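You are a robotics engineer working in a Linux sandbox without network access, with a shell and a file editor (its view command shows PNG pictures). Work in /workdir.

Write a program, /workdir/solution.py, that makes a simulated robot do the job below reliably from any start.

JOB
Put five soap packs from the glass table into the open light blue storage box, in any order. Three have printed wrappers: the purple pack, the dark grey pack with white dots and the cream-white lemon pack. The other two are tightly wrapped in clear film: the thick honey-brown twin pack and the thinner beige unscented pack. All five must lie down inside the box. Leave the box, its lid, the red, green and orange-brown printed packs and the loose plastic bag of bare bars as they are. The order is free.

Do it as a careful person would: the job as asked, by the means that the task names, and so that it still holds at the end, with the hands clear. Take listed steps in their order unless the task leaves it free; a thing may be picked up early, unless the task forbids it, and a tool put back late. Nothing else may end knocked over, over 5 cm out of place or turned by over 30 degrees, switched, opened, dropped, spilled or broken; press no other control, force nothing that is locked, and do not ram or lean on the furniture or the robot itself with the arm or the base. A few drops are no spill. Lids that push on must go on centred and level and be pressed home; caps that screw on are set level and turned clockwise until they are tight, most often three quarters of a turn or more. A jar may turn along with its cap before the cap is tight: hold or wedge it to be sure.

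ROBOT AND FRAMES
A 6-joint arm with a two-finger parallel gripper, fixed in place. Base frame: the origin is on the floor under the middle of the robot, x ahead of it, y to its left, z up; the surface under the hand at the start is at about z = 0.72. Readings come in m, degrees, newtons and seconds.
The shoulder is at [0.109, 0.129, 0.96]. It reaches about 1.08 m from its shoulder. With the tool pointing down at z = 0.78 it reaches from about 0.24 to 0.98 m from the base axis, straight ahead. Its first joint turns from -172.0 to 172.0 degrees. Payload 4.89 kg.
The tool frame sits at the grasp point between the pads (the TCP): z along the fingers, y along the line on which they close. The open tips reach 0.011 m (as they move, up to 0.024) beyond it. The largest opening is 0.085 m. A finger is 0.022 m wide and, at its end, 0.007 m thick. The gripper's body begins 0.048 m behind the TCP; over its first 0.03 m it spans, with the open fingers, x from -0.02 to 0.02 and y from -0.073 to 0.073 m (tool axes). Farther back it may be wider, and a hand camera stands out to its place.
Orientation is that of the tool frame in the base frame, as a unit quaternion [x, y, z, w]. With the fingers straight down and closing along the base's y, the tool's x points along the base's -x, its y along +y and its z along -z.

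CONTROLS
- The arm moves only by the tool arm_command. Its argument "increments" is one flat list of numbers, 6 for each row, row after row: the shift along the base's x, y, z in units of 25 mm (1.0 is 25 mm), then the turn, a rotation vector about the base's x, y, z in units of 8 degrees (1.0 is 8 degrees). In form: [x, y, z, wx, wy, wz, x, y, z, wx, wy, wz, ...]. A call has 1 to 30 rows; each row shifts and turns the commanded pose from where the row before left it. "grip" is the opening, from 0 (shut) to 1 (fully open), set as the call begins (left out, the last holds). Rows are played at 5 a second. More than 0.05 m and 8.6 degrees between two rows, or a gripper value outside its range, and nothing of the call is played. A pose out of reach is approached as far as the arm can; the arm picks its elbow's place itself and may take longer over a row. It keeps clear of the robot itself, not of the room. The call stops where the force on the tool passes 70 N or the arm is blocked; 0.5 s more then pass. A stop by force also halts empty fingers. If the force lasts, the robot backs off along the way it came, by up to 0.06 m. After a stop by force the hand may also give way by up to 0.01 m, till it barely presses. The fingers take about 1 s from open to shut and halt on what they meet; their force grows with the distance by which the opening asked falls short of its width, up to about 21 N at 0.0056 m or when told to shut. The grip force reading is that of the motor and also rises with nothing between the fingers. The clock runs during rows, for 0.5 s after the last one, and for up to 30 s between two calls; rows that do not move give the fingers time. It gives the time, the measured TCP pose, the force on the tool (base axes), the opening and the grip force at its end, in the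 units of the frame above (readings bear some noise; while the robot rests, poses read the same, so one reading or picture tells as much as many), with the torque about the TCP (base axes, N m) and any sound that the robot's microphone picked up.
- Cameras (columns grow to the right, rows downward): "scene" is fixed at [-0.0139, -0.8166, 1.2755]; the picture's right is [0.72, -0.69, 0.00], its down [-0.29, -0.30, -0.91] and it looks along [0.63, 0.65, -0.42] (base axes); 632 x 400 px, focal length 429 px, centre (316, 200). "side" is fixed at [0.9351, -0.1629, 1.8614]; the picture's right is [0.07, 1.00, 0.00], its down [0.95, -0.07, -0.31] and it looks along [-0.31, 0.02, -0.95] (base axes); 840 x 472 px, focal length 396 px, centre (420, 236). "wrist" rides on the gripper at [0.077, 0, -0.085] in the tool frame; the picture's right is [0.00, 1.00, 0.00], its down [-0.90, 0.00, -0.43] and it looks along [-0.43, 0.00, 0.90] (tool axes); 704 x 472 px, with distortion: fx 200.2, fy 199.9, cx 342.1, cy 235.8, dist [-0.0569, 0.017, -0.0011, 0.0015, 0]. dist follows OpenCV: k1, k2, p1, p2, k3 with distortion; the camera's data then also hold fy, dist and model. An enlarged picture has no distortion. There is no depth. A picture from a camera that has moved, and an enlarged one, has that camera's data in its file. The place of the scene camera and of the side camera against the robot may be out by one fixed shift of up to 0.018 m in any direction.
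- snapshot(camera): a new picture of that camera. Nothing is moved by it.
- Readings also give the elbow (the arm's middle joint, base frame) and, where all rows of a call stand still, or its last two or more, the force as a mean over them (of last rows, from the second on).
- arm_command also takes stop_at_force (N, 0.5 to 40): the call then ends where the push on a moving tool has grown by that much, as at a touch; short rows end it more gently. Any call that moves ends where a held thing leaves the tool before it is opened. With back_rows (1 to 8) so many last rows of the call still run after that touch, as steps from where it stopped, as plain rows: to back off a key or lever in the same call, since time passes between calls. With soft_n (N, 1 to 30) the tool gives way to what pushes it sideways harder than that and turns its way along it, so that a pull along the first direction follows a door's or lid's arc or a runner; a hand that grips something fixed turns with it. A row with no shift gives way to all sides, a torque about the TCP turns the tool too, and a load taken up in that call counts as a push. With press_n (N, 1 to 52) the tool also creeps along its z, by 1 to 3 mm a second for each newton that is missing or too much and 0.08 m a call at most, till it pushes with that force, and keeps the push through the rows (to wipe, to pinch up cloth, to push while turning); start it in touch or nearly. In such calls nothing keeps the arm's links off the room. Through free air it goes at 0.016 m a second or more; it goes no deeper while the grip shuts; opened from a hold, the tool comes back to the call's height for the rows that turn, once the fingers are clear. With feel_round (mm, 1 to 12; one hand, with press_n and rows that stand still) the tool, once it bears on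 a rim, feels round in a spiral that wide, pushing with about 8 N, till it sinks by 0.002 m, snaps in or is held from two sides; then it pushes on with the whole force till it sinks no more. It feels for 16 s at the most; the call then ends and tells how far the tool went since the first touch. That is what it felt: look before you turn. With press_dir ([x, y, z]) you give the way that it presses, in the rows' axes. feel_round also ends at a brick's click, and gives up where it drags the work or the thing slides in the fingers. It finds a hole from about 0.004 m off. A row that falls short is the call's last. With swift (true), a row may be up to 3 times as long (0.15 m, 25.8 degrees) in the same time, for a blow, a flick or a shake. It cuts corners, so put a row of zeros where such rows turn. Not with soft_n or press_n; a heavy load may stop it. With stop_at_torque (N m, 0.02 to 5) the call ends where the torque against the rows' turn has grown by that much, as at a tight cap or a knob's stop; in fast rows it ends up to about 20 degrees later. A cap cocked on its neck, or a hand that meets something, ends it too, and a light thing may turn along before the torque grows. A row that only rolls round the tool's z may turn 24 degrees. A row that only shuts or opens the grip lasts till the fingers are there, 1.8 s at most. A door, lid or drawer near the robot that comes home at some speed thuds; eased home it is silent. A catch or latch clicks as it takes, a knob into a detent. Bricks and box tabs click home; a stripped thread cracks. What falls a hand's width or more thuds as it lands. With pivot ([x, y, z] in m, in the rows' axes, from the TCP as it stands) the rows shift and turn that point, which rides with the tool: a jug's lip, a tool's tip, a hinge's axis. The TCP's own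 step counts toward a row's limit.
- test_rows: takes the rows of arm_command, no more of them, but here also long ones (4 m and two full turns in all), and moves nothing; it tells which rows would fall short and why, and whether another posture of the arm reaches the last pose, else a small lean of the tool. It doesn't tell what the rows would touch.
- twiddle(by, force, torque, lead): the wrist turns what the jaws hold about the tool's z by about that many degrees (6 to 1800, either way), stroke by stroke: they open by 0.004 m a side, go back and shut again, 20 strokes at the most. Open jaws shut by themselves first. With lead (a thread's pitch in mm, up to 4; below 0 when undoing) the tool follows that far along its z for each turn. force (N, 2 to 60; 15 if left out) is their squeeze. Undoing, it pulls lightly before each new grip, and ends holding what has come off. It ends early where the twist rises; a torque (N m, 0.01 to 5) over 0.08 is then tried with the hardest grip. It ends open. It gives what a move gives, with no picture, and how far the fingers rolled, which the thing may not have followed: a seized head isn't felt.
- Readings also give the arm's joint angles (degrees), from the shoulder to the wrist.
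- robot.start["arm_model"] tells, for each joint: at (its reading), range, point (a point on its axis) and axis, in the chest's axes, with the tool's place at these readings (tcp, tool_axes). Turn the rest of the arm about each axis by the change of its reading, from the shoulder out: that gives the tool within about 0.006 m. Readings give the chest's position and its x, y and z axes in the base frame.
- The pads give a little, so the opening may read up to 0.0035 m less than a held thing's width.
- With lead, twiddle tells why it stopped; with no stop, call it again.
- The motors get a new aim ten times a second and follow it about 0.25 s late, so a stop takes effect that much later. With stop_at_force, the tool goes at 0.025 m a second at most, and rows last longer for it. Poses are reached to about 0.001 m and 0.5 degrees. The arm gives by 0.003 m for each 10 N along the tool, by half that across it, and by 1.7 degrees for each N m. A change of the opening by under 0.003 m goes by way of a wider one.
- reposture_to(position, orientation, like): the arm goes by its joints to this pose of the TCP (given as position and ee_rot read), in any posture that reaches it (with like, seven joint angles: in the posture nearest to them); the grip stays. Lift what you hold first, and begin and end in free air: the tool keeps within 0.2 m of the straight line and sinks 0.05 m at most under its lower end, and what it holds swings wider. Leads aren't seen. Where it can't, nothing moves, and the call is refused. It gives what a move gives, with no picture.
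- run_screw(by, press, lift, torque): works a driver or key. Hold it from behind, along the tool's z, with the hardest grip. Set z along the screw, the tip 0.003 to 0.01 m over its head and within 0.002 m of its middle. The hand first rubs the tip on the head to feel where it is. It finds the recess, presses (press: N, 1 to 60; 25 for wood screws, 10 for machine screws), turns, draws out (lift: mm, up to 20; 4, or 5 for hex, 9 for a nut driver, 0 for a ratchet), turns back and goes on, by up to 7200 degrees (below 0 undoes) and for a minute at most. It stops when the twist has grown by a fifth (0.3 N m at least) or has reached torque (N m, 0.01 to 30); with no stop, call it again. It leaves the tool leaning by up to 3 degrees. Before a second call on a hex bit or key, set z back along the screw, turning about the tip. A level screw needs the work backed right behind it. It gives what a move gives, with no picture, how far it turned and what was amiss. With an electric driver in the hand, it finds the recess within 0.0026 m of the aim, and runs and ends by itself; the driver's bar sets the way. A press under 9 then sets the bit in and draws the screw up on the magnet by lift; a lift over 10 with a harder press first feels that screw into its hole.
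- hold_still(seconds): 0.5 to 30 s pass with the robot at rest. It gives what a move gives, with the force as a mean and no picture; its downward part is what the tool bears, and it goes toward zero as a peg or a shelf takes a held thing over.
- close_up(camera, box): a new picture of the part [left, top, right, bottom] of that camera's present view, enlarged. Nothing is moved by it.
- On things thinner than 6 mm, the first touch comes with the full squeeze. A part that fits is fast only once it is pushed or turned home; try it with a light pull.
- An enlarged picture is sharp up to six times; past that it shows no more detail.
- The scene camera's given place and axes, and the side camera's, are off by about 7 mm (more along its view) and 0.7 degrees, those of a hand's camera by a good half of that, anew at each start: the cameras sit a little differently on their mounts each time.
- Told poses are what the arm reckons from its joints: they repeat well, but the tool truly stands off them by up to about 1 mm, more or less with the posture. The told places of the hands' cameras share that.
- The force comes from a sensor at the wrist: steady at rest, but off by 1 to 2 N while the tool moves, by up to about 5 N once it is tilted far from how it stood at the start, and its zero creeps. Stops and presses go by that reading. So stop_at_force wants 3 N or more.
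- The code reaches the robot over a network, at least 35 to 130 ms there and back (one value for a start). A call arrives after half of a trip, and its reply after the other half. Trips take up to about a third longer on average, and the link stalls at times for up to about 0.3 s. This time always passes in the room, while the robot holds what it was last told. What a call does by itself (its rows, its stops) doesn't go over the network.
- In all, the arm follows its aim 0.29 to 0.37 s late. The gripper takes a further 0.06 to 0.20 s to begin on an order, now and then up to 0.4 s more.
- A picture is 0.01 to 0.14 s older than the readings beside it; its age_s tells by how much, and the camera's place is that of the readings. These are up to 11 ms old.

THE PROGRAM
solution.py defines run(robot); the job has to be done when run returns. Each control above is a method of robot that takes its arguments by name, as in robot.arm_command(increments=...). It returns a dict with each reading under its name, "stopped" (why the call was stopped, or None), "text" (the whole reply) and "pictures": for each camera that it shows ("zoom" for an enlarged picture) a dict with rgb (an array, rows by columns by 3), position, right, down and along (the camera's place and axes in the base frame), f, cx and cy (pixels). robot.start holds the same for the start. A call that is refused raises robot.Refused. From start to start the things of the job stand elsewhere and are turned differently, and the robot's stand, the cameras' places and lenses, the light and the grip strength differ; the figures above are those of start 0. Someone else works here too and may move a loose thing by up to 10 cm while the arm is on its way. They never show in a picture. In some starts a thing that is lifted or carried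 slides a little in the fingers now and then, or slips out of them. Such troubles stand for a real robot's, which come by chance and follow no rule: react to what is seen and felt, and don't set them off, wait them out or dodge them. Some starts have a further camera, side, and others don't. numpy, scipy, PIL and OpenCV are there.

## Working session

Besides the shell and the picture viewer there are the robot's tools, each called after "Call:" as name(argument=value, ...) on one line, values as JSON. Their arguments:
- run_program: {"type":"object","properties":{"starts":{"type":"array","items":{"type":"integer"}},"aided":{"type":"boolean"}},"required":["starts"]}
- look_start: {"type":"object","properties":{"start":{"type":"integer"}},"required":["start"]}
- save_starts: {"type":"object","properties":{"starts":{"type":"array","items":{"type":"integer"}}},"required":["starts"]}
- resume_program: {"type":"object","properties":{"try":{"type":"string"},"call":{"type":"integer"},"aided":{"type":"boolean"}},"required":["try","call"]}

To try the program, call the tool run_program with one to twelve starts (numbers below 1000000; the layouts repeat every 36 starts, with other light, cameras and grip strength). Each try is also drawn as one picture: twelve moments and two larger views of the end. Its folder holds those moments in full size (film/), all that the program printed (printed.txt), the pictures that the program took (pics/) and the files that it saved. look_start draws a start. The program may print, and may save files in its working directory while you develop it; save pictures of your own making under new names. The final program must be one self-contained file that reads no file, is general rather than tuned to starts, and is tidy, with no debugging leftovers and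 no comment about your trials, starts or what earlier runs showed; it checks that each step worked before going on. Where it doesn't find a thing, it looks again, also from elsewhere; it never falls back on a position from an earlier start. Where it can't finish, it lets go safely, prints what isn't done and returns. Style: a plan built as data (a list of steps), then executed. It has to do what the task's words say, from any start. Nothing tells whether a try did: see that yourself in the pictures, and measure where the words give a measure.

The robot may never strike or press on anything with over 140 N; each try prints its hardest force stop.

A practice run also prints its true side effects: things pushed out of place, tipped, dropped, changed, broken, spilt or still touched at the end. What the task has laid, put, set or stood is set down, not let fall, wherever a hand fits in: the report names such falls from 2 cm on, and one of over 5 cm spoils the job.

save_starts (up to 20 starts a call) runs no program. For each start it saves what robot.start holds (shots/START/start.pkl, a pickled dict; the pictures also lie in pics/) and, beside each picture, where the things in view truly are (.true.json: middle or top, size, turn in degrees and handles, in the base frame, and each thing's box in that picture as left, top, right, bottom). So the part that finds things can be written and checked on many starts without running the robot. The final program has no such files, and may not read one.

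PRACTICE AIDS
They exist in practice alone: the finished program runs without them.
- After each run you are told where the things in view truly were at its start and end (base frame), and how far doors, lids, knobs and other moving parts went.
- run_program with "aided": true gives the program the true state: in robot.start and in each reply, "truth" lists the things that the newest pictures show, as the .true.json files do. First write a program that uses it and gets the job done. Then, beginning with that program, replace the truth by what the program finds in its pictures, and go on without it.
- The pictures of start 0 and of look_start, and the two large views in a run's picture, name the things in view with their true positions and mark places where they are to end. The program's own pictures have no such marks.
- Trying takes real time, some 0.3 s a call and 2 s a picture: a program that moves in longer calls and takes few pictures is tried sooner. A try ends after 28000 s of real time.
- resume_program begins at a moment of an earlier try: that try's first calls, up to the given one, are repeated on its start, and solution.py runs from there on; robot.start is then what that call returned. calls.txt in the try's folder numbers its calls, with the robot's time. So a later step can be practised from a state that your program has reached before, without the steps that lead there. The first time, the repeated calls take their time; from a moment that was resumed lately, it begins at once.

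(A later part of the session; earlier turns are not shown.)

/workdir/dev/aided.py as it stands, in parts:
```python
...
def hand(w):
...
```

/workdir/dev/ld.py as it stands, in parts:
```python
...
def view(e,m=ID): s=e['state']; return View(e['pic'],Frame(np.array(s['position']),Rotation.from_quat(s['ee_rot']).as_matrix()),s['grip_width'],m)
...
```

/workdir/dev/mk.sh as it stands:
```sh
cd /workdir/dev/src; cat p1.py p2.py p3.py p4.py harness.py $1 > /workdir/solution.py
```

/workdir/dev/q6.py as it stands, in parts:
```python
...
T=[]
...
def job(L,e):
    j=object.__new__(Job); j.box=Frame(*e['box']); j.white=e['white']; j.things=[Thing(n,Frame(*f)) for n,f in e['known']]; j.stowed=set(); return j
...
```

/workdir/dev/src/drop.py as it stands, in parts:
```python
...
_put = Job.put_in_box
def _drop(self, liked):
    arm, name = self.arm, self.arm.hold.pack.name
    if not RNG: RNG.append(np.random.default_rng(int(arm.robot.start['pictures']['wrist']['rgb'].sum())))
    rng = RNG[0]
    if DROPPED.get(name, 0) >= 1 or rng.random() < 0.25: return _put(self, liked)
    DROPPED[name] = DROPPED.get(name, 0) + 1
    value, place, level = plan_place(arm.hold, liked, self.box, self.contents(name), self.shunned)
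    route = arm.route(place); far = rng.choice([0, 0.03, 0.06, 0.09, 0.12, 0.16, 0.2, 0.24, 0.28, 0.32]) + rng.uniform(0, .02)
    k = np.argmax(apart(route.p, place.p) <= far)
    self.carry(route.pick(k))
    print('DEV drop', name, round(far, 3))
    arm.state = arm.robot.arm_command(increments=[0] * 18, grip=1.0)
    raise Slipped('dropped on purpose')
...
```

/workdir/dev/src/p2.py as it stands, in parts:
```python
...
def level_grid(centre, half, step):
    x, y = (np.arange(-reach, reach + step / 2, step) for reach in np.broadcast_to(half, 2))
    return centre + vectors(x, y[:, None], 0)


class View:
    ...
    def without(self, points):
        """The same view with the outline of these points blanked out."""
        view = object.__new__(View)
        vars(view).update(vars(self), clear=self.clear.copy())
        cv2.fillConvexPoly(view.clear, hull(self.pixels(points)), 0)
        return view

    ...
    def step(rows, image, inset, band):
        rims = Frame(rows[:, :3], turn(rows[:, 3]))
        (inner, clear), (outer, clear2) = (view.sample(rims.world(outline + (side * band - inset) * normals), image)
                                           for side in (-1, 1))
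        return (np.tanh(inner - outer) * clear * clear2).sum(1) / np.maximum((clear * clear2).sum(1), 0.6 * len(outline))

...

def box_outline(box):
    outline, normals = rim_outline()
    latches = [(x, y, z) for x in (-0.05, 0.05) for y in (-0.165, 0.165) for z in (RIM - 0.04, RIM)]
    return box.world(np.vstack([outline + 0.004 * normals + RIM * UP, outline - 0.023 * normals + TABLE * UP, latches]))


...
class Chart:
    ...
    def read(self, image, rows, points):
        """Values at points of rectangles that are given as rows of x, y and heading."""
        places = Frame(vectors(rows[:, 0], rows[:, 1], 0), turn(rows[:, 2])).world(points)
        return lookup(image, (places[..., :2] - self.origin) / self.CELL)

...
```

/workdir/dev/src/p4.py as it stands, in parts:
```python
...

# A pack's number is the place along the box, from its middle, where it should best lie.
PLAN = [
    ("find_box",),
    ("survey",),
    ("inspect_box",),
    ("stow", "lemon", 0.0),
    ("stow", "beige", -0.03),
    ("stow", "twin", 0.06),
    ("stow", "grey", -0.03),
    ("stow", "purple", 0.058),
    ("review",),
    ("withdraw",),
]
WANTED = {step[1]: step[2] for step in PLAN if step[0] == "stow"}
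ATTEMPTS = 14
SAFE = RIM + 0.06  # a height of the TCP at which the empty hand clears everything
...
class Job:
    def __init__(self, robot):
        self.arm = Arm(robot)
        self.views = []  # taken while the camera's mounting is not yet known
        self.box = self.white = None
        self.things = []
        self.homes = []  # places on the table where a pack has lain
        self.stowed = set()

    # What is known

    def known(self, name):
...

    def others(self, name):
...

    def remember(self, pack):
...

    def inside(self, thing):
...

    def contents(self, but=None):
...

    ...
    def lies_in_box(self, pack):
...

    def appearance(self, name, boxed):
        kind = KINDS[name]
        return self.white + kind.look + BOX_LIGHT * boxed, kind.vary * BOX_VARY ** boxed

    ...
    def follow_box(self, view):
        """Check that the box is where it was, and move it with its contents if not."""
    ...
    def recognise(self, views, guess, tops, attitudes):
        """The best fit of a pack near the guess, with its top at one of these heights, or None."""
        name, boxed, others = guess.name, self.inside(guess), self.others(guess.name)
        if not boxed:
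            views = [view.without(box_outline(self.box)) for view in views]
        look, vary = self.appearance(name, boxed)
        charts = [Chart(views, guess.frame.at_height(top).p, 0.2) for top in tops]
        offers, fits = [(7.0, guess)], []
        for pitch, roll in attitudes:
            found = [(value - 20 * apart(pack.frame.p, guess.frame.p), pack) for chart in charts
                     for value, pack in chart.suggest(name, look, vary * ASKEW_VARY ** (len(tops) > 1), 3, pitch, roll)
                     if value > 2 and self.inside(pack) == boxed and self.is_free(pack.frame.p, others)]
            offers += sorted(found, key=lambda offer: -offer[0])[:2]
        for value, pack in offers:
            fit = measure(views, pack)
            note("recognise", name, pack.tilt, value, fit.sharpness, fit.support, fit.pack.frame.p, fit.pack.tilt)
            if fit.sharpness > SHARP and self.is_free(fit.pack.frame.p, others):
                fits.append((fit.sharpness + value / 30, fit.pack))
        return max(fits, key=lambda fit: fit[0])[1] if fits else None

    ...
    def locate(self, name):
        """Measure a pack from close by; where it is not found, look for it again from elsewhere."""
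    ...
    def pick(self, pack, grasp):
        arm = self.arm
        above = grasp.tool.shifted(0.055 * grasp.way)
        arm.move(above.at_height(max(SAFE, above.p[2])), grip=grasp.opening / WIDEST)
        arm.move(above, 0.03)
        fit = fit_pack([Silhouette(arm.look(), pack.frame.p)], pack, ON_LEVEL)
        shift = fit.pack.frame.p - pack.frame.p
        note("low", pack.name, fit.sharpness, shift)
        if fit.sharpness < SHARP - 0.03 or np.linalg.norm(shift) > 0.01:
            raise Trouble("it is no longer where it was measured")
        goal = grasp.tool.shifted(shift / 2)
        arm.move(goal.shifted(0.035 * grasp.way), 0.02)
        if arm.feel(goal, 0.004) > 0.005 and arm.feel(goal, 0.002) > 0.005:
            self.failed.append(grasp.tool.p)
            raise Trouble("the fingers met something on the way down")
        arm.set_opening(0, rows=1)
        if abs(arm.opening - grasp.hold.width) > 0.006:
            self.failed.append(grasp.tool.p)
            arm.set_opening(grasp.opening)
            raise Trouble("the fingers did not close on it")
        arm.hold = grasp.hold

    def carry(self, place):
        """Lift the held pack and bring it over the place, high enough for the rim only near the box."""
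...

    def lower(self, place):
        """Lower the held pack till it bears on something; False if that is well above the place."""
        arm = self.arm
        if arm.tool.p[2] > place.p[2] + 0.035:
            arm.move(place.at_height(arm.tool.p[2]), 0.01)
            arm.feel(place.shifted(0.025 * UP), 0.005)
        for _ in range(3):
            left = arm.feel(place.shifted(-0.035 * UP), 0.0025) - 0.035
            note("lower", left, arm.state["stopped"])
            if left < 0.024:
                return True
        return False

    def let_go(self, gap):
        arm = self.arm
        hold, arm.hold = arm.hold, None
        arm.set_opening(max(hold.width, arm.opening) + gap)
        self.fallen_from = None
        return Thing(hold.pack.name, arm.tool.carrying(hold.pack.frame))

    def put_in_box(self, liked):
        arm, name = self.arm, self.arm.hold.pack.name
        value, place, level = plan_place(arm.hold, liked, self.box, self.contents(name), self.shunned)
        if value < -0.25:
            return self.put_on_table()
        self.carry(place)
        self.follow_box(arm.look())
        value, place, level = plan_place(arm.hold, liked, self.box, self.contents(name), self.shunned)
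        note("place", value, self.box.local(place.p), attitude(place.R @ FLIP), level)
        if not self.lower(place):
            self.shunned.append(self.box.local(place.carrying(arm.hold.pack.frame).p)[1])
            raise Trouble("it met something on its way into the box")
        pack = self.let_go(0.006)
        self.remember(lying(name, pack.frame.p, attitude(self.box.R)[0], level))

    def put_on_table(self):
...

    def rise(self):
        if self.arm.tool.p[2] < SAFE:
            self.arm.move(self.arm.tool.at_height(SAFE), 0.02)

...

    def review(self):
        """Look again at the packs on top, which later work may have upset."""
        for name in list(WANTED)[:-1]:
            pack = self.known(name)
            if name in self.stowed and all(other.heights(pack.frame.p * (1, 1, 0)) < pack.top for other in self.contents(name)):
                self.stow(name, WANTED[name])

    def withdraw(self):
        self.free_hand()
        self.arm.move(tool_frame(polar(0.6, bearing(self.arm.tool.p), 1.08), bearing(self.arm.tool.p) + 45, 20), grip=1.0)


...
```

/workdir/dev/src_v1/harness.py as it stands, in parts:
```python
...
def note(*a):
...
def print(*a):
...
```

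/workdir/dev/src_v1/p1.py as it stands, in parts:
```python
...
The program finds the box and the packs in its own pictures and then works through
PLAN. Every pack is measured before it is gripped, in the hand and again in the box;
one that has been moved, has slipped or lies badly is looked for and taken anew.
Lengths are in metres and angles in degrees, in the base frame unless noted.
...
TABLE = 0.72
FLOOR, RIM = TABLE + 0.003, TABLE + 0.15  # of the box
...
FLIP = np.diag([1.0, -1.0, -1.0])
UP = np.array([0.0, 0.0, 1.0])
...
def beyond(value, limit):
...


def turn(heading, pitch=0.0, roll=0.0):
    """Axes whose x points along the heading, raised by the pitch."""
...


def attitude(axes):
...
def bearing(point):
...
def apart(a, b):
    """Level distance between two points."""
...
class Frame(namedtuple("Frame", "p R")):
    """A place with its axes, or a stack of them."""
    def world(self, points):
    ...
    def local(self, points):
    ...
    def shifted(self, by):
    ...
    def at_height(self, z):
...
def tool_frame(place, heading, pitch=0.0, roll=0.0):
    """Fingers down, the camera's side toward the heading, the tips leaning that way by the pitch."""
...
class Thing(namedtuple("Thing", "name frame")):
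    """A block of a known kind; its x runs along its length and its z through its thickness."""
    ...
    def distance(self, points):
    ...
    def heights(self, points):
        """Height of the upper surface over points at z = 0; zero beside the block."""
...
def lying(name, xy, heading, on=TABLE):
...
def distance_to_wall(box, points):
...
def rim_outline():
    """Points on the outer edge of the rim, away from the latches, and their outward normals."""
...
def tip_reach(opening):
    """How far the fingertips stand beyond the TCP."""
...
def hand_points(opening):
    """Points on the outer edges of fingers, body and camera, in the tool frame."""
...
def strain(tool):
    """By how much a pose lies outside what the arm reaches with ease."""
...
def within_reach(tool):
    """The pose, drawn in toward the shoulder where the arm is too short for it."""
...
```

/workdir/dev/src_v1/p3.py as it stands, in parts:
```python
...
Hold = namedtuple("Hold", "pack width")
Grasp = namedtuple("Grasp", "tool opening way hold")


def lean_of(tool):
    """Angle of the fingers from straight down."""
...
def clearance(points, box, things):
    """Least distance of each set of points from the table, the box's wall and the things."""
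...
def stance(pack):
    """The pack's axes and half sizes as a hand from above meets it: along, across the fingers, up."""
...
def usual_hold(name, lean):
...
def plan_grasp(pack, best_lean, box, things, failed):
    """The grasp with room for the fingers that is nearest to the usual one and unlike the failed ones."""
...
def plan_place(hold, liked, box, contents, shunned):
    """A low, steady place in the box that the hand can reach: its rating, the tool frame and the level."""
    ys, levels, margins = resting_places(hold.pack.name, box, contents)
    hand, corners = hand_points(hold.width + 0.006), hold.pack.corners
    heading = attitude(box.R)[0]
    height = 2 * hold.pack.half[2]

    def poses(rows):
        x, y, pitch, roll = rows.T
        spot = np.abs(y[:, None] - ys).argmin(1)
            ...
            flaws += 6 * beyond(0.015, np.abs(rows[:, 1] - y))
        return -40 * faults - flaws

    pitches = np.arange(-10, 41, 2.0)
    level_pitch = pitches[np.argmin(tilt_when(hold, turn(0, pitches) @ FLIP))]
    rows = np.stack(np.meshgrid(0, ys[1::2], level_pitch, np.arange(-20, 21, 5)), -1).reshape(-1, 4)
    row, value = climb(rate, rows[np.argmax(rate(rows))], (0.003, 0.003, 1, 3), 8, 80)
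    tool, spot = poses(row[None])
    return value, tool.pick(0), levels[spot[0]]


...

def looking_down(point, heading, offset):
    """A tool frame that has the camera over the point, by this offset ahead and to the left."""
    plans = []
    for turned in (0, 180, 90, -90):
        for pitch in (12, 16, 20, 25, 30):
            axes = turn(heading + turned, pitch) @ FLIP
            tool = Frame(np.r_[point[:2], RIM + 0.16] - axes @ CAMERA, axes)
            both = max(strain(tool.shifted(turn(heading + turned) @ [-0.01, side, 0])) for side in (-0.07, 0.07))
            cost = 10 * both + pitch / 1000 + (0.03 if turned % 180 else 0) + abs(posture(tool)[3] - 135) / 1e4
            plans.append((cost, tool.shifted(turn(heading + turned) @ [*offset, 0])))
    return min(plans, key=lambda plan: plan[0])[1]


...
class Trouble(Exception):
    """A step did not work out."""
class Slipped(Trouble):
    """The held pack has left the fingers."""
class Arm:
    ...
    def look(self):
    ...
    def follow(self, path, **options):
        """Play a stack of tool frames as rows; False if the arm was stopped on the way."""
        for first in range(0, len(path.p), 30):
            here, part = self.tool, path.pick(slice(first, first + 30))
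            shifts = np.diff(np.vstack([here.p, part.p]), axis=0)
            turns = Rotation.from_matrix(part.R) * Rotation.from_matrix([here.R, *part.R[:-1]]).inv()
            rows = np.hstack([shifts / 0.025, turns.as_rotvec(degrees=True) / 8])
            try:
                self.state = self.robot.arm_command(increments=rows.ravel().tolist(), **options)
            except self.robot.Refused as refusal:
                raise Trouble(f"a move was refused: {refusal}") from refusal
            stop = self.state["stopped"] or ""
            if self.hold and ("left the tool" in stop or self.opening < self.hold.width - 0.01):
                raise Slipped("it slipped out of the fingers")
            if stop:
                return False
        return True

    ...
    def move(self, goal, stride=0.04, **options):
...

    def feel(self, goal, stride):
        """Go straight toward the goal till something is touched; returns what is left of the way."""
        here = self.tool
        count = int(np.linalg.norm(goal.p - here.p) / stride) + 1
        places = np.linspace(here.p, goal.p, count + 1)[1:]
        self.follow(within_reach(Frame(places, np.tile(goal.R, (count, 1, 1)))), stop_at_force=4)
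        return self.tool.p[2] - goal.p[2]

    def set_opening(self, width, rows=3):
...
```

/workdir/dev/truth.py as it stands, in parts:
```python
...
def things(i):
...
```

View /workdir/start0/pics/000_side.png

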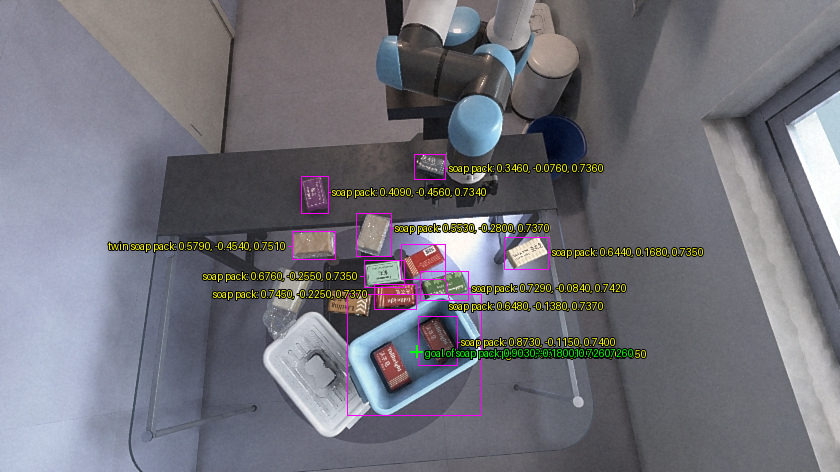

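```bash
cd /workdir; ls runs | tail -30; cat dev/ld.py dev/data.py dev/q9.py dev/q6.py; cp -r dev/src dev/src_v2
```

```text
008_start111
008_start112
008_start113
008_start114
008_start115
008_start116
008_start117
008_start118
008_start119
008_start120
009_start121
009_start122
009_start123
009_start124
009_start125
009_start126
009_start127
009_start128
009_start129
009_start130
009_start131
009_start132
010_start140
010_start141
010_start142
010_start143
010_start144
010_start145
010_start146
010_start148
import sys,os,time
exec(open('/workdir/dev/src/p1.py').read()+open('/workdir/dev/src/p2.py').read()+''.join(open(f'/workdir/dev/src/p{i}.py').read() for i in (3,4) if os.path.exists(f'/workdir/dev/src/p{i}.py')))
import data,pickle
from data import runs,log,boxof,rot,others,named
np.set_printoptions(precision=1,suppress=True,linewidth=220)
ID=nudge(np.zeros(6))
def view(e,m=ID): s=e['state']; return View(e['pic'],Frame(np.array(s['position']),Rotation.from_quat(s['ee_rot']).as_matrix()),s['grip_width'],m)
def mount(d,L):
    f=d+'/mount.pkl'
    if not os.path.exists(f): pickle.dump(tuple(calibrate([view(e) for e in L[:7]])),open(f,'wb'))
    return Frame(*pickle.load(open(f,'rb')))
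def boxframe(L): b,a=boxof(L); return Frame(np.r_[b,0],turn(a))
def draw(sils,pack,votes=True):
    out=[]
    for s in sils:
        a=np.uint8(s.rgb[:,:,::-1]).copy(); b=np.uint8(np.dstack([getattr(s,'votes',s.clear*0)*127+128]*3))
        for im in (a,b): cv2.polylines(im,[hull(s.cells(pack.frame.world(Silhouette.shape(pack.name))))],True,(0,0,255))
        out.append(np.vstack([a[::-1],b[::-1]]) if votes else a[::-1].copy())
    return out
def sheet(ims,cols,name='a.png'):
    ims=list(ims)
    while len(ims)%cols: ims.append(ims[0]*0)
    cv2.imwrite('/workdir/dev/'+name,np.vstack([np.hstack(ims[i:i+cols]) for i in range(0,len(ims),cols)]))
import pickle,glob,numpy as np
SIZES=dict(lemon=(.115,.056,.030),beige=(.119,.072,.034),twin=(.123,.062,.062),grey=(.119,.056,.032),purple=(.109,.062,.029))
def runs(pat='006'): return sorted(glob.glob(f'/workdir/runs/{pat}_start*'),key=lambda d:(d.split('/')[-1][:3],int(d.split('start')[-1])))
def log(d): return pickle.load(open(d+'/log.pkl','rb'))
def boxof(L):
    for e in L:
        for t in e['truth'] or []:
            if t['name']=='storage box': return np.array(t['centre'][:2]),t['yaw']+90
def rot(a): a=np.radians(a); return np.array([[np.cos(a),-np.sin(a)],[np.sin(a),np.cos(a)]])
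# distractors in the frame of the layout with the box at (0.903,-0.18), az 25
OTH=dict(red1=((.648,-.138),-66,(.115,.058,.035)),green=((.729,-.084),-77,(.123,.06,.044)),mint=((.676,-.255),-86,(.109,.062,.029)),red2=((.745,-.225),-89,(.115,.058,.035)),orange=((.755,-.355),-100,(.115,.058,.04)))
def others(box,baz):
    return {k:dict(centre=[*(box+rot(baz-25)@(np.array(p)-[.903,-.18])),.72+s[2]/2],yaw=y+baz-25,size=s,tilt=0) for k,(p,y,s) in OTH.items()}
def named(truth,box,baz):
    out={}; mint=np.array(others(box,baz)['mint']['centre'][:2])
    for t in truth:
        for n,s in SIZES.items():
            if tuple(t.get('size',()))==s and (n!='purple' or np.linalg.norm(t['centre'][:2]-mint)>.015): out[n]=t
    return out
from scipy.spatial.transform import Rotation
def fixed(p,x):
    A=np.c_[p['right'],p['down'],p['along']]; R=A@Rotation.from_rotvec(x[3:]).as_matrix()
    q=dict(p); q.update(position=p['position']+A@x[:3],right=R[:,0],down=R[:,1],along=R[:,2]); return q
from ld import *
ims=[]
def show(r,i):
    L=log('/workdir/runs/'+r); m=Frame(*L[-1]['mount']); e=L[i]; v=view(e,m); im=np.uint8(v.rgb[:,:,::-1]).copy()
    for n,f in e['known']:
        t=Thing(n,Frame(*f))
        if apart(t.frame.p,v.camera.p)<.3: cv2.polylines(im,[hull(v.pixels(t.corners))],True,(0,255,255))
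    cv2.putText(im,f'{r} {i}',(5,16),0,.5,(0,255,255)); ims.append(im)
def idx(r,name,k):
    L=log('/workdir/runs/'+r); return [i for i,e in enumerate(L) if 'result' in e and e['result'][0]==name][k]
if __name__=='__main__':
    show('010_start143',idx('010_start143','purple',3)); i=idx('010_start144','grey',3); show('010_start144',i-2);show('010_start144',i); show('010_start148',idx('010_start148','grey',-1))
    sheet(ims,2)
from ld import *
np.set_printoptions(precision=3,linewidth=200)
T=[]
def note(*a): T.append(a)
import builtins, ld; ld.note=note
def job(L,e):
    j=object.__new__(Job); j.box=Frame(*e['box']); j.white=e['white']; j.things=[Thing(n,Frame(*f)) for n,f in e['known']]; j.stowed=set(); return j
if __name__=='__main__':
  for d in runs('007')+runs('008'):
    L=log(d); m=Frame(*L[-1]['mount']); ins=[e for e in L if e['tag']=='inspect_box']
    j=job(L,ins[0]); j.look_down=lambda *a:[view(e,m) for e in ins]; T.clear(); j.inspect_box()
    print(d[-3:],[(t[1],round(float(t[2]),1),round(float(t[3]),2),t[4][:2]) for t in T if t[0]=='inspect'])
    T.clear()
    for e in [e for e in L if e['tag']=='put_in_box'][::2]: j.follow_box(view(e,m))
    print('     box',min(t[1] for t in T).round(2),np.abs([t[2] for t in T]).max(0), j.box.p-e['box'][0])
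```

```bash
cd /workdir/dev/src; python - <<'E'
import re
def sub(f,a,b):
    s=open(f).read(); assert s.count(a)==1,(f,a,s.count(a)); open(f,'w').write(s.replace(a,b))
sub('p1.py','''PLAN. Every pack is measured before it is gripped, in the hand and again in the box;
one that has been moved, has slipped or lies badly is looked for and taken anew.''','''PLAN. Every pack is measured before it is gripped and again in the box; one that
has been moved, has slipped or lies badly is looked for and taken anew.''')
sub('p2.py','''def box_outline(box):
    outline, normals = rim_outline()
    latches = [(x, y, z) for x in (-0.05, 0.05) for y in (-0.165, 0.165) for z in (RIM - 0.04, RIM)]
    return box.world(np.vstack([outline + 0.004 * normals + RIM * UP, outline - 0.023 * normals + TABLE * UP, latches]))
''','''def box_outline(box, down_to=TABLE):
    """Points round the box, from its rim down to this height."""
    outline, normals = rim_outline()
    latches = [(x, y, z) for x in (-0.05, 0.05) for y in (-0.165, 0.165) for z in (RIM - 0.04, RIM)]
    foot = outline - 0.023 * normals + down_to * UP
    return box.world(np.vstack([outline + 0.004 * normals + RIM * UP, foot, latches]))
''')
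sub('p3.py','''def looking_down(''','''def plan_drag(pack, box, things, middle):
    """For a hemmed-in pack: a tool frame with the shut tips on it, and a shift that gives it more room."""
    base, half = stance(pack)
    top = base.p + half[2] * base.R[:, 2]
    tools = tool_frame(np.tile(top + tip_reach(0) * UP, (12, 1)), bearing(top) + np.arange(0, 180, 15))
    hands = tools.world(hand_points(0))
    best = np.argmax(clearance(hands, box, things) - 5 * strain(tools))
    points = np.vstack([base.world(level_grid(0, 1, 0.25).reshape(-1, 3) * half), hands[best] + 0.01 * UP])
    ways = turn(np.arange(0, 360, 10))[:, None, :, 0] * np.linspace(0, 0.09, 10)[:, None]
    moved = points + ways[:, :, None]
    room = np.min([distance_to_wall(box, moved)] + [thing.distance(moved) for thing in things], (0, -1))
    squeeze = np.maximum.accumulate(beyond(np.minimum(room[:, :1], 0) - 0.002, room), 1)
    values = np.minimum(room, 0.03) - 5 * squeeze - 0.05 * apart(top + ways, middle)
    return tools.pick(best), ways[:, 3:].reshape(-1, 3)[np.argmax(values[:, 3:])]


def looking_down(''')
sub('p4.py','ATTEMPTS = 14','ATTEMPTS = 10')
sub('p4.py','''        self.stowed = set()
''','''        self.stowed = set()
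        self.failed = []  # places of the TCP where a grasp of the present pack came to nothing
        self.shunned = []  # places along the box where the present pack did not go in
''')
sub('p4.py','''            views = [view.without(box_outline(self.box)) for view in views]
        look''','''            views = [view.without(box_outline(self.box, RIM)) for view in views]
        look''')
sub('p4.py','''            if left < 0.024:''','''            if left < 0.024 + 0.01 * len(self.shunned):''')
sub('p4.py','''        self.fallen_from = None
        return Thing''','''        return Thing''')
sub('p4.py','''    def put_in_box(self, liked):
        arm, name = self.arm, self.arm.hold.pack.name
        value, place, level = plan_place(arm.hold, liked, self.box, self.contents(name), self.shunned)
        if value < -0.25:
            return self.put_on_table()
        self.carry(place)
        self.follow_box(arm.look())
        value, place, level = plan_place(arm.hold, liked, self.box, self.contents(name), self.shunned)
        note("place", value, self.box.local(place.p), attitude(place.R @ FLIP), level)
''','''    def place_for(self, hold):
        name = hold.pack.name
        return plan_place(hold, WANTED[name], self.box, self.contents(name), self.shunned)

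    def put_in_box(self):
        arm, name = self.arm, self.arm.hold.pack.name
        self.carry(self.place_for(arm.hold).tool)
        self.follow_box(arm.look())
        value, place, level = self.place_for(arm.hold)
        note("place", value, self.box.local(place.p), attitude(place.R @ FLIP), level)
''')
s=open('p4.py').read()
a=s.index('    def rise(self):'); b=s.index('    def withdraw(self):')
s=s[:a]+'''    def put_straight_down(self):
        self.arm.feel(self.arm.tool.at_height(TABLE), 0.004)
        self.leave_pack()

    def leave_pack(self):
        """Open the fingers and expect the pack to lie under the hand."""
        pack = self.let_go(0.004)
        under = [thing.heights(pack.frame.p * (1, 1, 0)) for thing in self.contents(pack.name)]
        self.remember(lying(pack.name, pack.frame.p, attitude(stance(pack)[0].R)[0], max(under + [TABLE])))

    def recover(self, trouble):
        print(f"Trouble: {trouble}.")
        if isinstance(trouble, Slipped):
            self.leave_pack()

    def free_hand(self):
        """Lay down whatever is held and take the hand up."""
        for lay_down in (self.put_on_table, self.put_straight_down):
            try:
                if self.arm.hold:
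                    lay_down()
            except Trouble as trouble:
                self.recover(trouble)
        if self.arm.tool.p[2] < SAFE:
            self.arm.move(self.arm.tool.at_height(SAFE), 0.02)

    def drag(self, pack):
        """Draw a hemmed-in pack away from its neighbours with a light press of the shut fingertips."""
        arm = self.arm
        tool, shift = plan_drag(pack, self.box, self.others(pack.name), np.mean(self.homes, 0))
        note("drag", tool.p, shift)
        arm.move(tool.at_height(SAFE), grip=0.0)
        arm.move(tool.at_height(max(tool.p[2] + 0.04, RIM * self.inside(pack))), 0.02)
        if abs(arm.feel(tool.shifted(-0.012 * UP), 0.003) - 0.012) > 0.01:
            raise Trouble(f"the fingertips did not meet the {pack.name} pack")
        arm.stroke(arm.tool, 0.004, press_n=8)
        arm.stroke(arm.tool.shifted(shift), 0.004, press_n=8)
        self.remember(Thing(pack.name, pack.frame.shifted(shift)))

    def transfer(self, pack):
        """Bring a pack into the box or, where it can't go in as it lies, to a better place."""
        ratings = {lean: self.place_for(usual_hold(pack.name, lean)).rating - abs(lean - 10) / 1e4
                   for lean in (4, 8, 12, 16)}
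        best_lean = max(ratings, key=ratings.get)
        grasp = plan_grasp(pack, best_lean, self.box, self.others(pack.name), self.failed)
        if grasp is None or len(self.failed) > 2:
            self.failed = []
            self.drag(pack)
            return
        note("grasp", best_lean, attitude(grasp.tool.R @ FLIP), grasp.opening, grasp.hold.pack.frame.p)
        self.pick(pack, grasp)
        if self.place_for(grasp.hold).rating > ratings[best_lean] - 0.12:
            self.put_in_box()
        else:
            self.put_on_table()

    def stow(self, name):
        """Work on a pack till it is seen to lie in the box."""
        self.stowed.discard(name)
        self.failed, self.shunned = [], []
        for attempt in range(ATTEMPTS + 1):
            try:
                pack = self.locate(name)
                if pack and self.lies_in_box(pack):
                    self.stowed.add(name)
                    return
                if pack is None or attempt == ATTEMPTS:
                    break
                self.transfer(pack)
            except Trouble as trouble:
                self.recover(trouble)
            self.free_hand()
        raise Trouble(f"the {name} pack " + ("could not be laid in the box" if self.known(name) else "was not found"))

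    def covered(self, pack):
        return any(other.heights(pack.frame.p * (1, 1, 0)) > pack.top for other in self.contents(pack.name))

    def review(self):
        """Look again at a pack that later work may have upset, or that is not in the box yet."""
        for name in WANTED:
            pack = self.known(name)
            if name in self.stowed and (self.covered(pack) or pack is self.things[-1]):
                continue
            self.stow(name)

'''+s[b:]
s=s.replace('''# A pack's number is the place along the box, from its middle, where it should best lie.
PLAN = [
    ("find_box",),
    ("survey",),
    ("inspect_box",),
    ("stow", "lemon", 0.0),
    ("stow", "beige", -0.03),
    ("stow", "twin", 0.06),
    ("stow", "grey", -0.03),
    ("stow", "purple", 0.058),
    ("review",),
    ("withdraw",),
]
WANTED = {step[1]: step[2] for step in PLAN if step[0] == "stow"}
''','''# The packs to stow, each with the place along the box, from its middle, where it should best lie.
WANTED = {"lemon": 0.0, "beige": -0.03, "twin": 0.06, "grey": -0.03, "purple": 0.058}

PLAN = [
    ("find_box",),
    ("survey",),
    ("inspect_box",),
    *[("stow", name) for name in WANTED],
    *[("review", name) for name in WANTED],
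    ("withdraw",),
]
''')
a=s.index('    def review(self):'); b=s.index('    def withdraw(self):')
s=s[:a]+'''    def review(self, name):
        """Go back to a pack that is not in the box yet, or that lies on top and may have been upset since."""
        if name not in self.stowed or not self.covered(self.known(name)):
            self.stow(name)

'''+s[b:]
open('p4.py','w').write(s)
sub('p3.py','''Grasp = namedtuple("Grasp", "tool opening way hold")
''','''Grasp = namedtuple("Grasp", "tool opening way hold")
Place = namedtuple("Place", "rating tool level")
''')
sub('p3.py','''    """A low, steady place in the box that the hand can reach: its rating, the tool frame and the level."""''','''    """A low, steady place in the box that the hand can reach."""''')
sub('p3.py','''    return value, tool.pick(0), levels[spot[0]]''','''    return Place(value, tool.pick(0), levels[spot[0]])''')
sub('p3.py','''raise Slipped("it slipped out of the fingers")''','''raise Slipped(f"the {self.hold.pack.name} pack slipped out of the fingers")''')
sub('p3.py','''    def feel(self, goal, stride):
        """Go straight toward the goal till something is touched; returns what is left of the way."""
        here = self.tool
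        count = int(np.linalg.norm(goal.p - here.p) / stride) + 1
        places = np.linspace(here.p, goal.p, count + 1)[1:]
        self.follow(within_reach(Frame(places, np.tile(goal.R, (count, 1, 1)))), stop_at_force=4)
        return self.tool.p[2] - goal.p[2]
''','''    def stroke(self, goal, stride, **options):
        """Go straight to the goal at an even pace."""
        here = self.tool
        count = int(np.linalg.norm(goal.p - here.p) / stride) + 1
        places = np.linspace(here.p, goal.p, count + 1)[1:]
        self.follow(within_reach(Frame(places, np.tile(goal.R, (count, 1, 1)))), **options)

    def feel(self, goal, stride):
        """Go toward the goal till something is touched; returns how far above it the hand then is."""
        self.stroke(goal, stride, stop_at_force=4)
        return self.tool.p[2] - goal.p[2]
''')
sub('p4.py','''raise Trouble("it is no longer where it was measured")''','''raise Trouble(f"the {pack.name} pack is no longer where it was measured")''')
sub('p4.py','''raise Trouble("the fingers met something on the way down")''','''raise Trouble(f"the fingers met something on their way to the {pack.name} pack")''')
sub('p4.py','''raise Trouble("the fingers did not close on it")''','''raise Trouble(f"the fingers did not close on the {pack.name} pack")''')
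sub('p4.py','''raise Trouble("it met something on its way into the box")''','''raise Trouble(f"the {name} pack met something on its way into the box")''')
sub('p4.py','''        arm.hold = grasp.hold
''','''        arm.hold, self.failed = grasp.hold, []
''')
s=open('drop.py').read()
s=s.replace('def _drop(self, liked)','def _drop(self)').replace('_put(self, liked)','_put(self)').replace('plan_place(arm.hold, liked, self.box, self.contents(name), self.shunned)','self.place_for(arm.hold)')
open('drop.py','w').write(s)
E
grep -n "" /workdir/runs/010_start143/trace.txt | grep -n -i "DEV drop\|no room" | head -8; head -5 /workdir/runs/010_start143/calls.txt
```

```text
42:42:PRINT DEV drop lemon 0.0400
116:116:PRINT DEV drop beige 0.0620
268:268:PRINT DEV drop purple 0.3380
280:280:PRINT purple pack: there is no room for the fingers
289:289:PRINT purple pack: there is no room for the fingers
298:298:PRINT purple pack: there is no room for the fingers
307:307:PRINT purple pack: there is no room for the fingers
316:316:PRINT purple pack: there is no room for the fingers
1 1.2 s arm_command
2 1.2 s snapshot
3 8.0 s arm_command
4 9.0 s arm_command
5 9.1 s snapshot
```

```bash
cd /workdir/dev/src; python - <<'E'
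def sub(f,a,b):
    s=open(f).read(); assert s.count(a)==1,(f,a,s.count(a)); open(f,'w').write(s.replace(a,b))
sub('p4.py','''    def covered(self, pack):
        return any(other.heights(pack.frame.p * (1, 1, 0)) > pack.top for other in self.contents(pack.name))

''','')
sub('p4.py','''    def appearance(self''','''    def covered(self, pack):
        points = pack.frame.world(level_grid(0, 0.6, 0.6).reshape(-1, 3) * pack.half) * (1, 1, 0)
        return any(other.heights(points).max() > pack.top + 0.01 for other in self.contents(pack.name))

    def appearance(self''')
open('only.py','w').write('''

PLAN[3:] = [("stow", "purple"), ("withdraw",)]
''')
E
sh ../mk.sh only.py; sed -n 264,280p /workdir/runs/010_start143/trace.txt | cut -c1-150
```

```text
   [167] t=323.1 rows 9 [0.669, -0.6055, 0.7467] F [-0.5, 0.3, 0.3] w 0.0851 j6 142.6000 
   [168] t=325.3 rows 1 [0.669, -0.6055, 0.7468] F [-0.6, 0.7, 0.0] w 0.0621 j6 142.6000 
   [169] t=327.2 rows 5 [0.669, -0.605, 0.8366] F [-0.1, 0.0, -2.0] w 0.0621 j6 142.6000 
   [170] t=330.1 rows 11 [0.8332, -0.4338, 0.8891] F [-0.5, -0.2, -2.4] w 0.0621 j6 140.3000 
PRINT DEV drop purple 0.3380
   [171] t=331.9 rows 3 [0.8332, -0.4338, 0.8892] F [-0.4, -0.2, 0.0] w 0.0851 j6 140.3000 
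PRINT purple pack: dropped on purpose
   [172] t=333.3 rows 3 [0.8332, -0.4338, 0.8892] F [-0.4, -0.3, 0.0] w 0.0851 j6 140.3000 
   [173] t=334.9 rows 4 [0.8332, -0.4339, 0.9303] F [0.0, 0.1, -0.2] w 0.0851 j6 140.3000 
   [174] t=336.4 rows 4 [0.7697, -0.5042, 0.9304] F [0.7, 0.8, 0.3] w 0.0851 j6 133.8000 
   [175] picture 50 examine
   [176] t=338.3 rows 5 [0.7693, -0.3631, 0.9309] F [-0.1, -0.4, 0.3] w 0.0851 j6 141.3000 
   [177] picture 51 examine
recognise purple 0.0000 7.0000 0.8687 1.2628 [ 0.8405 -0.4437  0.7431] 8.2695
recognise purple 0.0000 12.8381 0.8559 1.2631 [ 0.8407 -0.4438  0.7434] 6.6356
EXAMINE purple [[ 0.8407 -0.4438  0.7434]] 6.6356 TRUTH [([0.84, -0.447, 0.743], 11), ([0.776, -0.255, 0.735], 0)]
PRINT purple pack: there is no room for the fingers
```

Call:
resume_program(try="010_start143", call=173)

```text
start 143: the program ran to its end; ended at 962 s after 257 calls; force stops 0; side effects: soap lemon was dropped, not set down; soap clear was dropped, not set down; soap rose was dropped, not set down; soap pack was let fall 18 cm into its place; soap pack was let fall 14 cm into its place; soap pack was let fall 13 cm into its place; picture: runs/011_start143/film.png
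truly, at the start (base frame, m): twin soap pack middle [0.532, -0.401, 0.751], turned 37.0 degrees; storage box middle [1.003, -0.18, 0.795], turned -65.0 degrees; soap pack middle [0.78, 0.159, 0.735], turned -19.0 degrees; soap pack middle [0.564, 0.008, 0.736], turned -101.0 degrees; soap pack middle [0.683, -0.217, 0.737], turned 91.0 degrees; soap pack middle [0.671, -0.608, 0.734], turned -18.0 degrees
truly, at the end (base frame, m): twin soap pack middle [0.977, -0.121, 0.789], turned 25.0 degrees; storage box middle [1.005, -0.179, 0.795], turned -66.0 degrees; soap pack middle [1.001, -0.187, 0.738], turned -152.0 degrees; soap pack middle [1.016, -0.196, 0.803], turned -155.0 degrees; soap pack middle [1.006, -0.184, 0.77], turned -155.0 degrees; soap pack middle [0.84, -0.446, 0.735], turned 69.0 degrees; soap pack middle [0.776, -0.255, 0.735], turned -86.0 degrees; soap pack middle [0.748, -0.138, 0.737], turned -66.0 degrees; soap pack middle [0.847, -0.208, 0.737], turned -86.0 degrees; soap pack middle [0.865, -0.327, 0.74], turned -106.0 degrees; soap pack middle [0.829, -0.083, 0.742], turned -77.0 degrees
truly, parts that move: blue box left latch turns from 0 (shut) to 168 (open) degrees: 168 at the start, 167.9 to 168 on the way, 167.9 at the end; lid carry handle turns from 0 (shut) to 90 (open) degrees: -0 at the start, -0 to -0 on the way, -0 at the end; blue box right latch turns from 0 (shut) to 168 (open) degrees: 168 at the start, 167.9 to 168 on the way, 167.9 at the end
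Trouble: the purple pack met something on its way into the box.
Trouble: the purple pack slipped out of the fingers.
Trouble: the purple pack met something on its way into the box.
Trouble: the purple pack met something on its way into the box.
Trouble: the purple pack met something on its way into the box.
Trouble: the purple pack met something on its way into the box.
Trouble: the purple pack slipped out of the fingers.
Trouble: the purple pack met something on its way into the box.
Step stow failed: the purple pack could not be laid in the box.
Not done, not lying in the box: lemon, beige, twin, grey, purple.
```

```bash
cd /workdir/runs/011_start143; grep -v "picture" trace.txt | cut -c1-140 | sed -n 8,62p
```

```text
   [15] t=379.7 rows 30 [0.885, -0.0615, 0.9754] F [-0.4, 0.8, 0.3] w 0.0851 j6 47.3000 
   [16] t=384.3 rows 19 [0.994, -0.2591, 0.9209] F [-0.5, 0.5, 0.8] w 0.0851 j6 129.7000 
   [18] t=386.1 rows 5 [0.9363, -0.1313, 0.9201] F [-0.2, -0.1, 0.4] w 0.0851 j6 136.6000 
box 0.7556 [0.0001 0.0001 0.    ]
inspect red 10.9434 0.6302 [-0.0011 -0.0823  0.7405]
inspect bag 5.6749 0.3402 [ 0.0225 -0.0157  0.753 ]
inspect red 4.1826 0.3187 [-0.0344  0.0827  0.7405]
inspect red 3.8666 0.2426 [0.0105 0.0977 0.7405]
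inspect orange 3.3537 0.3016 [-0.0341  0.0814  0.743 ]
inspect orange 2.8590 0.2127 [0.0301 0.0846 0.743 ]
   [20] t=391.1 rows 13 [0.7587, -0.4956, 0.9313] F [0.4, 0.3, 0.1] w 0.0851 j6 148.3000 
   [22] t=393.1 rows 5 [0.7923, -0.3593, 0.9306] F [0.6, -0.1, -0.4] w 0.0851 j6 157.3000 
recognise purple 0.0000 7.0000 0.8453 1.2467 [ 0.8407 -0.4443  0.7427] 9.8222
recognise purple 0.0000 13.1733 0.8425 1.2412 [ 0.8407 -0.4443  0.7425] 9.7845
recognise purple 0.0000 2.5631 0.8455 1.2405 [ 0.8405 -0.4442  0.7425] 10.3822
drag [ 0.8385 -0.4452  0.7778] [ 0.0886 -0.0156  0.    ]
   [24] t=399.2 rows 18 [0.8365, -0.4442, 0.9308] F [-0.2, 1.0, 0.6] w 0.0000 j6 66.5000 
   [25] t=401.8 rows 9 [0.839, -0.4454, 0.8179] F [-0.2, 0.2, 0.8] w 0.0000 j6 66.5000 
   [26] t=405.3 rows 18 [0.8391, -0.4451, 0.7816] F [0.2, 0.1, 0.7] w 0.0000 j6 66.1000 stopped in row 15: the force on the tool changed by 
   [27] t=406.3 rows 1 [0.839, -0.4451, 0.7815] F [-1.4, 0.6, 5.4] w 0.0000 j6 66.1000 
   [28] t=411.6 rows 23 [0.8725, -0.4333, 0.7829] F [-2.8, -2.8, 7.6] w 0.0000 j6 68.1000 
   [29] t=414.6 rows 11 [0.8504, -0.4203, 0.926] F [-0.1, 0.5, -0.4] w 0.0000 j6 67.8000 
   [30] t=419.0 rows 18 [0.8469, -0.5107, 0.931] F [0.0, 0.8, 0.6] w 0.0851 j6 152.5000 
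   [32] t=420.8 rows 5 [0.8816, -0.375, 0.9308] F [-0.3, 0.3, -0.3] w 0.0851 j6 160.4000 
recognise purple 9.7845 7.0000 0.1785 0.4975 [ 0.9292 -0.4464  0.7425] 9.7845
recognise purple 0.0000 12.0460 0.8690 1.0928 [ 0.8659 -0.4394  0.7428] 10.8912
recognise purple 0.0000 9.0694 0.8752 1.0933 [ 0.8659 -0.4393  0.743 ] 10.2719
   [34] t=423.7 rows 6 [0.7872, -0.4974, 0.9311] F [0.5, 0.5, 0.1] w 0.0851 j6 145.0000 
   [36] t=425.6 rows 5 [0.811, -0.359, 0.9307] F [-0.3, -0.1, 0.0] w 0.0851 j6 153.6000 
recognise purple 10.8912 7.0000 0.8717 1.1926 [ 0.8651 -0.4389  0.7428] 10.8912
recognise purple 0.0000 13.3593 0.8702 1.1032 [ 0.8651 -0.4389  0.7442] 10.0227
recognise purple 0.0000 13.1224 0.8692 1.1020 [ 0.8653 -0.4389  0.7439] 9.5780
grasp 8 [-11.2294  15.3959   1.1158] 0.0700 [-0.0388 -0.      0.0105]
   [38] t=428.9 rows 6 [0.8983, -0.4496, 0.9302] F [-0.3, 0.4, -0.1] w 0.0701 j6 153.9000 
   [39] t=430.9 rows 6 [0.8987, -0.4493, 0.8189] F [0.0, 0.1, 0.4] w 0.0701 j6 153.9000 
low purple 0.8486 [ 0.0032 -0.0005 -0.    ]
   [41] t=432.4 rows 3 [0.9002, -0.4483, 0.7998] F [-0.3, 0.2, 0.5] w 0.0701 j6 154.0000 
   [42] t=434.9 rows 9 [0.9007, -0.4455, 0.765] F [-0.2, 0.5, 0.1] w 0.0701 j6 154.7000 
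   [43] t=437.0 rows 1 [0.9007, -0.4455, 0.7652] F [-0.5, 0.1, 0.5] w 0.0627 j6 154.7000 
   [44] t=439.7 rows 9 [0.9008, -0.4453, 0.9419] F [-0.7, 0.2, -1.9] w 0.0621 j6 154.7000 
   [45] t=443.5 rows 15 [0.8531, -0.4078, 0.9386] F [-0.3, 0.1, -1.9] w 0.0621 j6 79.3000 
   [46] t=444.7 rows 2 [0.853, -0.4079, 0.9392] F [-0.2, 0.1, -1.7] w 0.0621 j6 79.3000 
   [47] t=451.0 rows 30 [0.8561, -0.4103, 0.8104] F [-0.1, 0.4, -1.5] w 0.0621 j6 79.4000 stopped in row 29: the force on the tool changed b
   [48] t=453.7 rows 30 [0.8556, -0.41, 0.7898] F [-0.4, 0.2, -0.7] w 0.0621 j6 79.2000 stopped in row 11: the force on the tool changed by 
lower 0.0407 stopped in row 11: the force on the tool changed by as much as was asked; the commanded pose now lies on the row's line, as far
   [49] t=454.9 rows 30 [0.8557, -0.41, 0.7898] F [0.5, -0.6, 0.7] w 0.0621 j6 79.2000 stopped in row 3: the force on the tool changed by as
lower 0.0407 stopped in row 3: the force on the tool changed by as much as was asked; the commanded pose now lies on the row's line, as far 
   [50] t=456.1 rows 30 [0.8555, -0.4097, 0.79] F [-0.2, 0.0, 1.4] w 0.0621 j6 79.3000 stopped in row 3: the force on the tool changed by as
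lower 0.0409 stopped in row 3: the force on the tool changed by as much as was asked; the commanded pose now lies on the row's line, as far 
   [51] t=457.9 rows 3 [0.8558, -0.4104, 0.7898] F [-0.1, 0.6, 0.5] w 0.0826 j6 79.3000 
   [52] t=460.2 rows 8 [0.8536, -0.4151, 0.8389] F [-0.1, 0.5, 0.3] w 0.0826 j6 79.0000 
   [53] t=462.4 rows 7 [0.8527, -0.4144, 0.9306] F [-0.5, -0.2, 0.4] w 0.0826 j6 78.9000 
   [54] t=466.8 rows 18 [0.7472, -0.4761, 0.9306] F [-0.2, 0.0, 0.1] w 0.0851 j6 162.4000 
   [56] t=468.6 rows 5 [0.8104, -0.3507, 0.9311] F [-0.3, -0.1, -0.2] w 0.0851 j6 172.3000 
recognise purple 0.0000 7.0000 0.6338 1.0565 [ 0.8431 -0.437   0.7345] 0.0000
```

View /workdir/runs/011_start143/film.png

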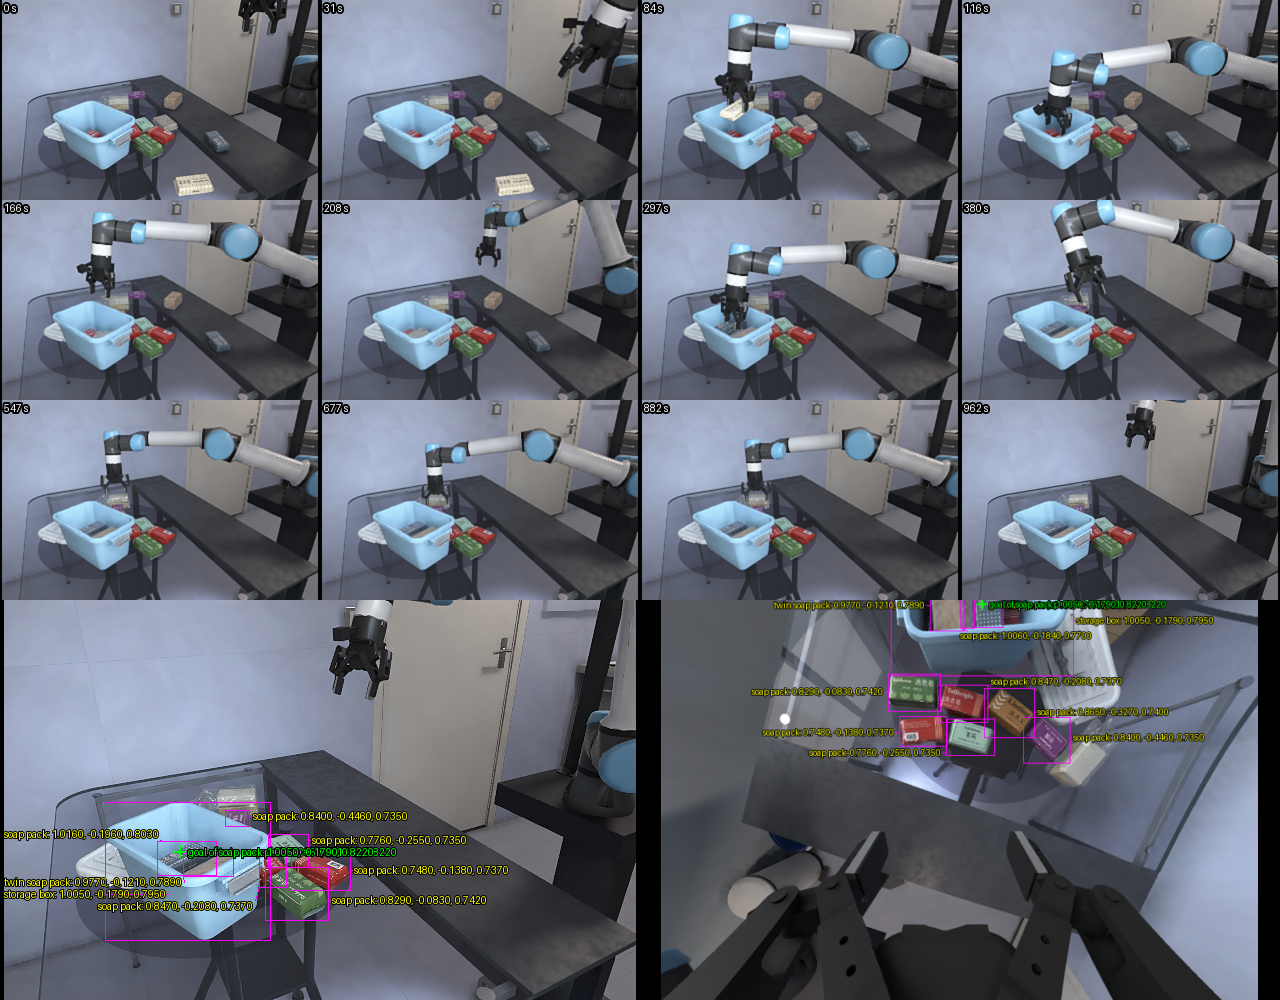

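```bash
cd /workdir/dev/src; python - <<'E'
def sub(f,a,b):
    s=open(f).read(); assert s.count(a)==1,(f,a,s.count(a)); open(f,'w').write(s.replace(a,b))
s=open('p3.py').read()
a=s.index('def plan_drag'); b=s.index('def looking_down')
s=s[:a]+'''def plan_drag(pack, box, things, middle):
    """For a hemmed-in pack: a tool frame with the shut tips on it, and a shift that gives it more room."""
    base, half = stance(pack)
    top, hand = base.p + half[2] * base.R[:, 2], hand_points(0)
    axes = turn(bearing(top) + np.arange(0, 180, 15), np.c_[0, 12, 24].T[:, :1] + np.zeros(12)).reshape(-1, 3, 3) @ FLIP
    tools = Frame(top - tip_reach(0) * axes[..., 2], axes)
    tool = tools.pick(np.argmax(clearance(tools.world(hand), box, things) - 5 * strain(tools) - lean_of(tools) / 5000))
    points = np.vstack([base.world(level_grid(0, 1, 0.25).reshape(-1, 3) * half), tool.world(hand) + 0.01 * UP])
    shifts = turn(np.arange(0, 360, 10))[:, None, :, 0] * np.linspace(0, 0.09, 10)[:, None]
    moved = points + shifts[:, :, None]
    room = np.min([distance_to_wall(box, moved)] + [thing.distance(moved) for thing in things], (0, -1))
    squeeze = np.maximum.accumulate(beyond(np.minimum(room[:, :1], 0) - 0.002, room), 1)
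    values = np.minimum(room, 0.03) - 3 * squeeze - 5 * strain(tool.shifted(shifts)) - 0.15 * apart(top + shifts, middle)
    return tool, shifts[:, 3:].reshape(-1, 3)[np.argmax(values[:, 3:])]


'''+s[b:]
s=s.replace('''    axes = turn(bearing(top) + np.arange(0, 180, 15), np.c_[0, 12, 24].T[:, :1] + np.zeros(12)).reshape(-1, 3, 3) @ FLIP
''','''    axes = turn(bearing(top) + np.tile(np.arange(0, 180, 15), 3), np.repeat([0, 12, 24], 12)) @ FLIP
''')
open('p3.py','w').write(s)
sub('p4.py','''        arm.stroke(arm.tool, 0.004, press_n=8)
        arm.stroke(arm.tool.shifted(shift), 0.004, press_n=8)
''','''        for step in (0 * shift, shift):
            arm.stroke(arm.tool.shifted(step), 0.004, press_n=8, press_dir=[0, 0, -1])
''')
sub('p4.py','''    def lower(self, place):
        """Lower the held pack till it bears on something; False if that is well above the place."""''','''    def lower(self, place, slack=0.024):
        """Lower the held pack till it bears on something; False if that is over the slack above the place."""''')
sub('p4.py','''left < 0.024 + 0.01 * len(self.shunned)''','left < slack')
sub('p4.py','''if not self.lower(place):''','if not self.lower(place, 0.024 + 0.015 * len(self.shunned)):')
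E
sh ../mk.sh drop.py; cd ..; python - <<'E'
from q6 import *
L=log('/workdir/runs/010_start143'); e=[e for e in L if 'result' in e][-1]
j=job(L,e); p=Thing('purple',Frame(*e['result'][2]))
homes=[Frame(*f).p for n,f in L[8]['known'] if n in WANTED]
t,s=plan_drag(p,j.box,j.others('purple'),np.mean(homes,0)); print(t.p,attitude(t.R@FLIP),s,[(x.name,x.frame.p) for x in j.things])
E
```

```text
[ 1.006 -0.195  0.834] (np.float64(3.5009011319761996), np.float64(24.000000000000004), np.float64(0.0)) [-0.089 -0.016  0.   ] [('mint', array([ 0.774, -0.249,  0.734])), ('green', array([ 0.829, -0.079,  0.742])), ('red', array([ 0.847, -0.219,  0.737])), ('orange', array([ 0.854, -0.35 ,  0.74 ])), ('red', array([ 0.752, -0.129,  0.737])), ('bag', array([ 0.809, -0.511,  0.75 ])), ('red', array([ 1.033, -0.241,  0.741])), ('red', array([ 0.973, -0.113,  0.741])), ('lemon', array([ 0.999, -0.185,  0.735])), ('beige', array([ 1.007, -0.182,  0.767])), ('grey', array([ 1.014, -0.195,  0.8  ])), ('purple', array([ 0.842, -0.443,  0.75 ])), ('twin', array([ 0.977, -0.12 ,  0.789]))]
```

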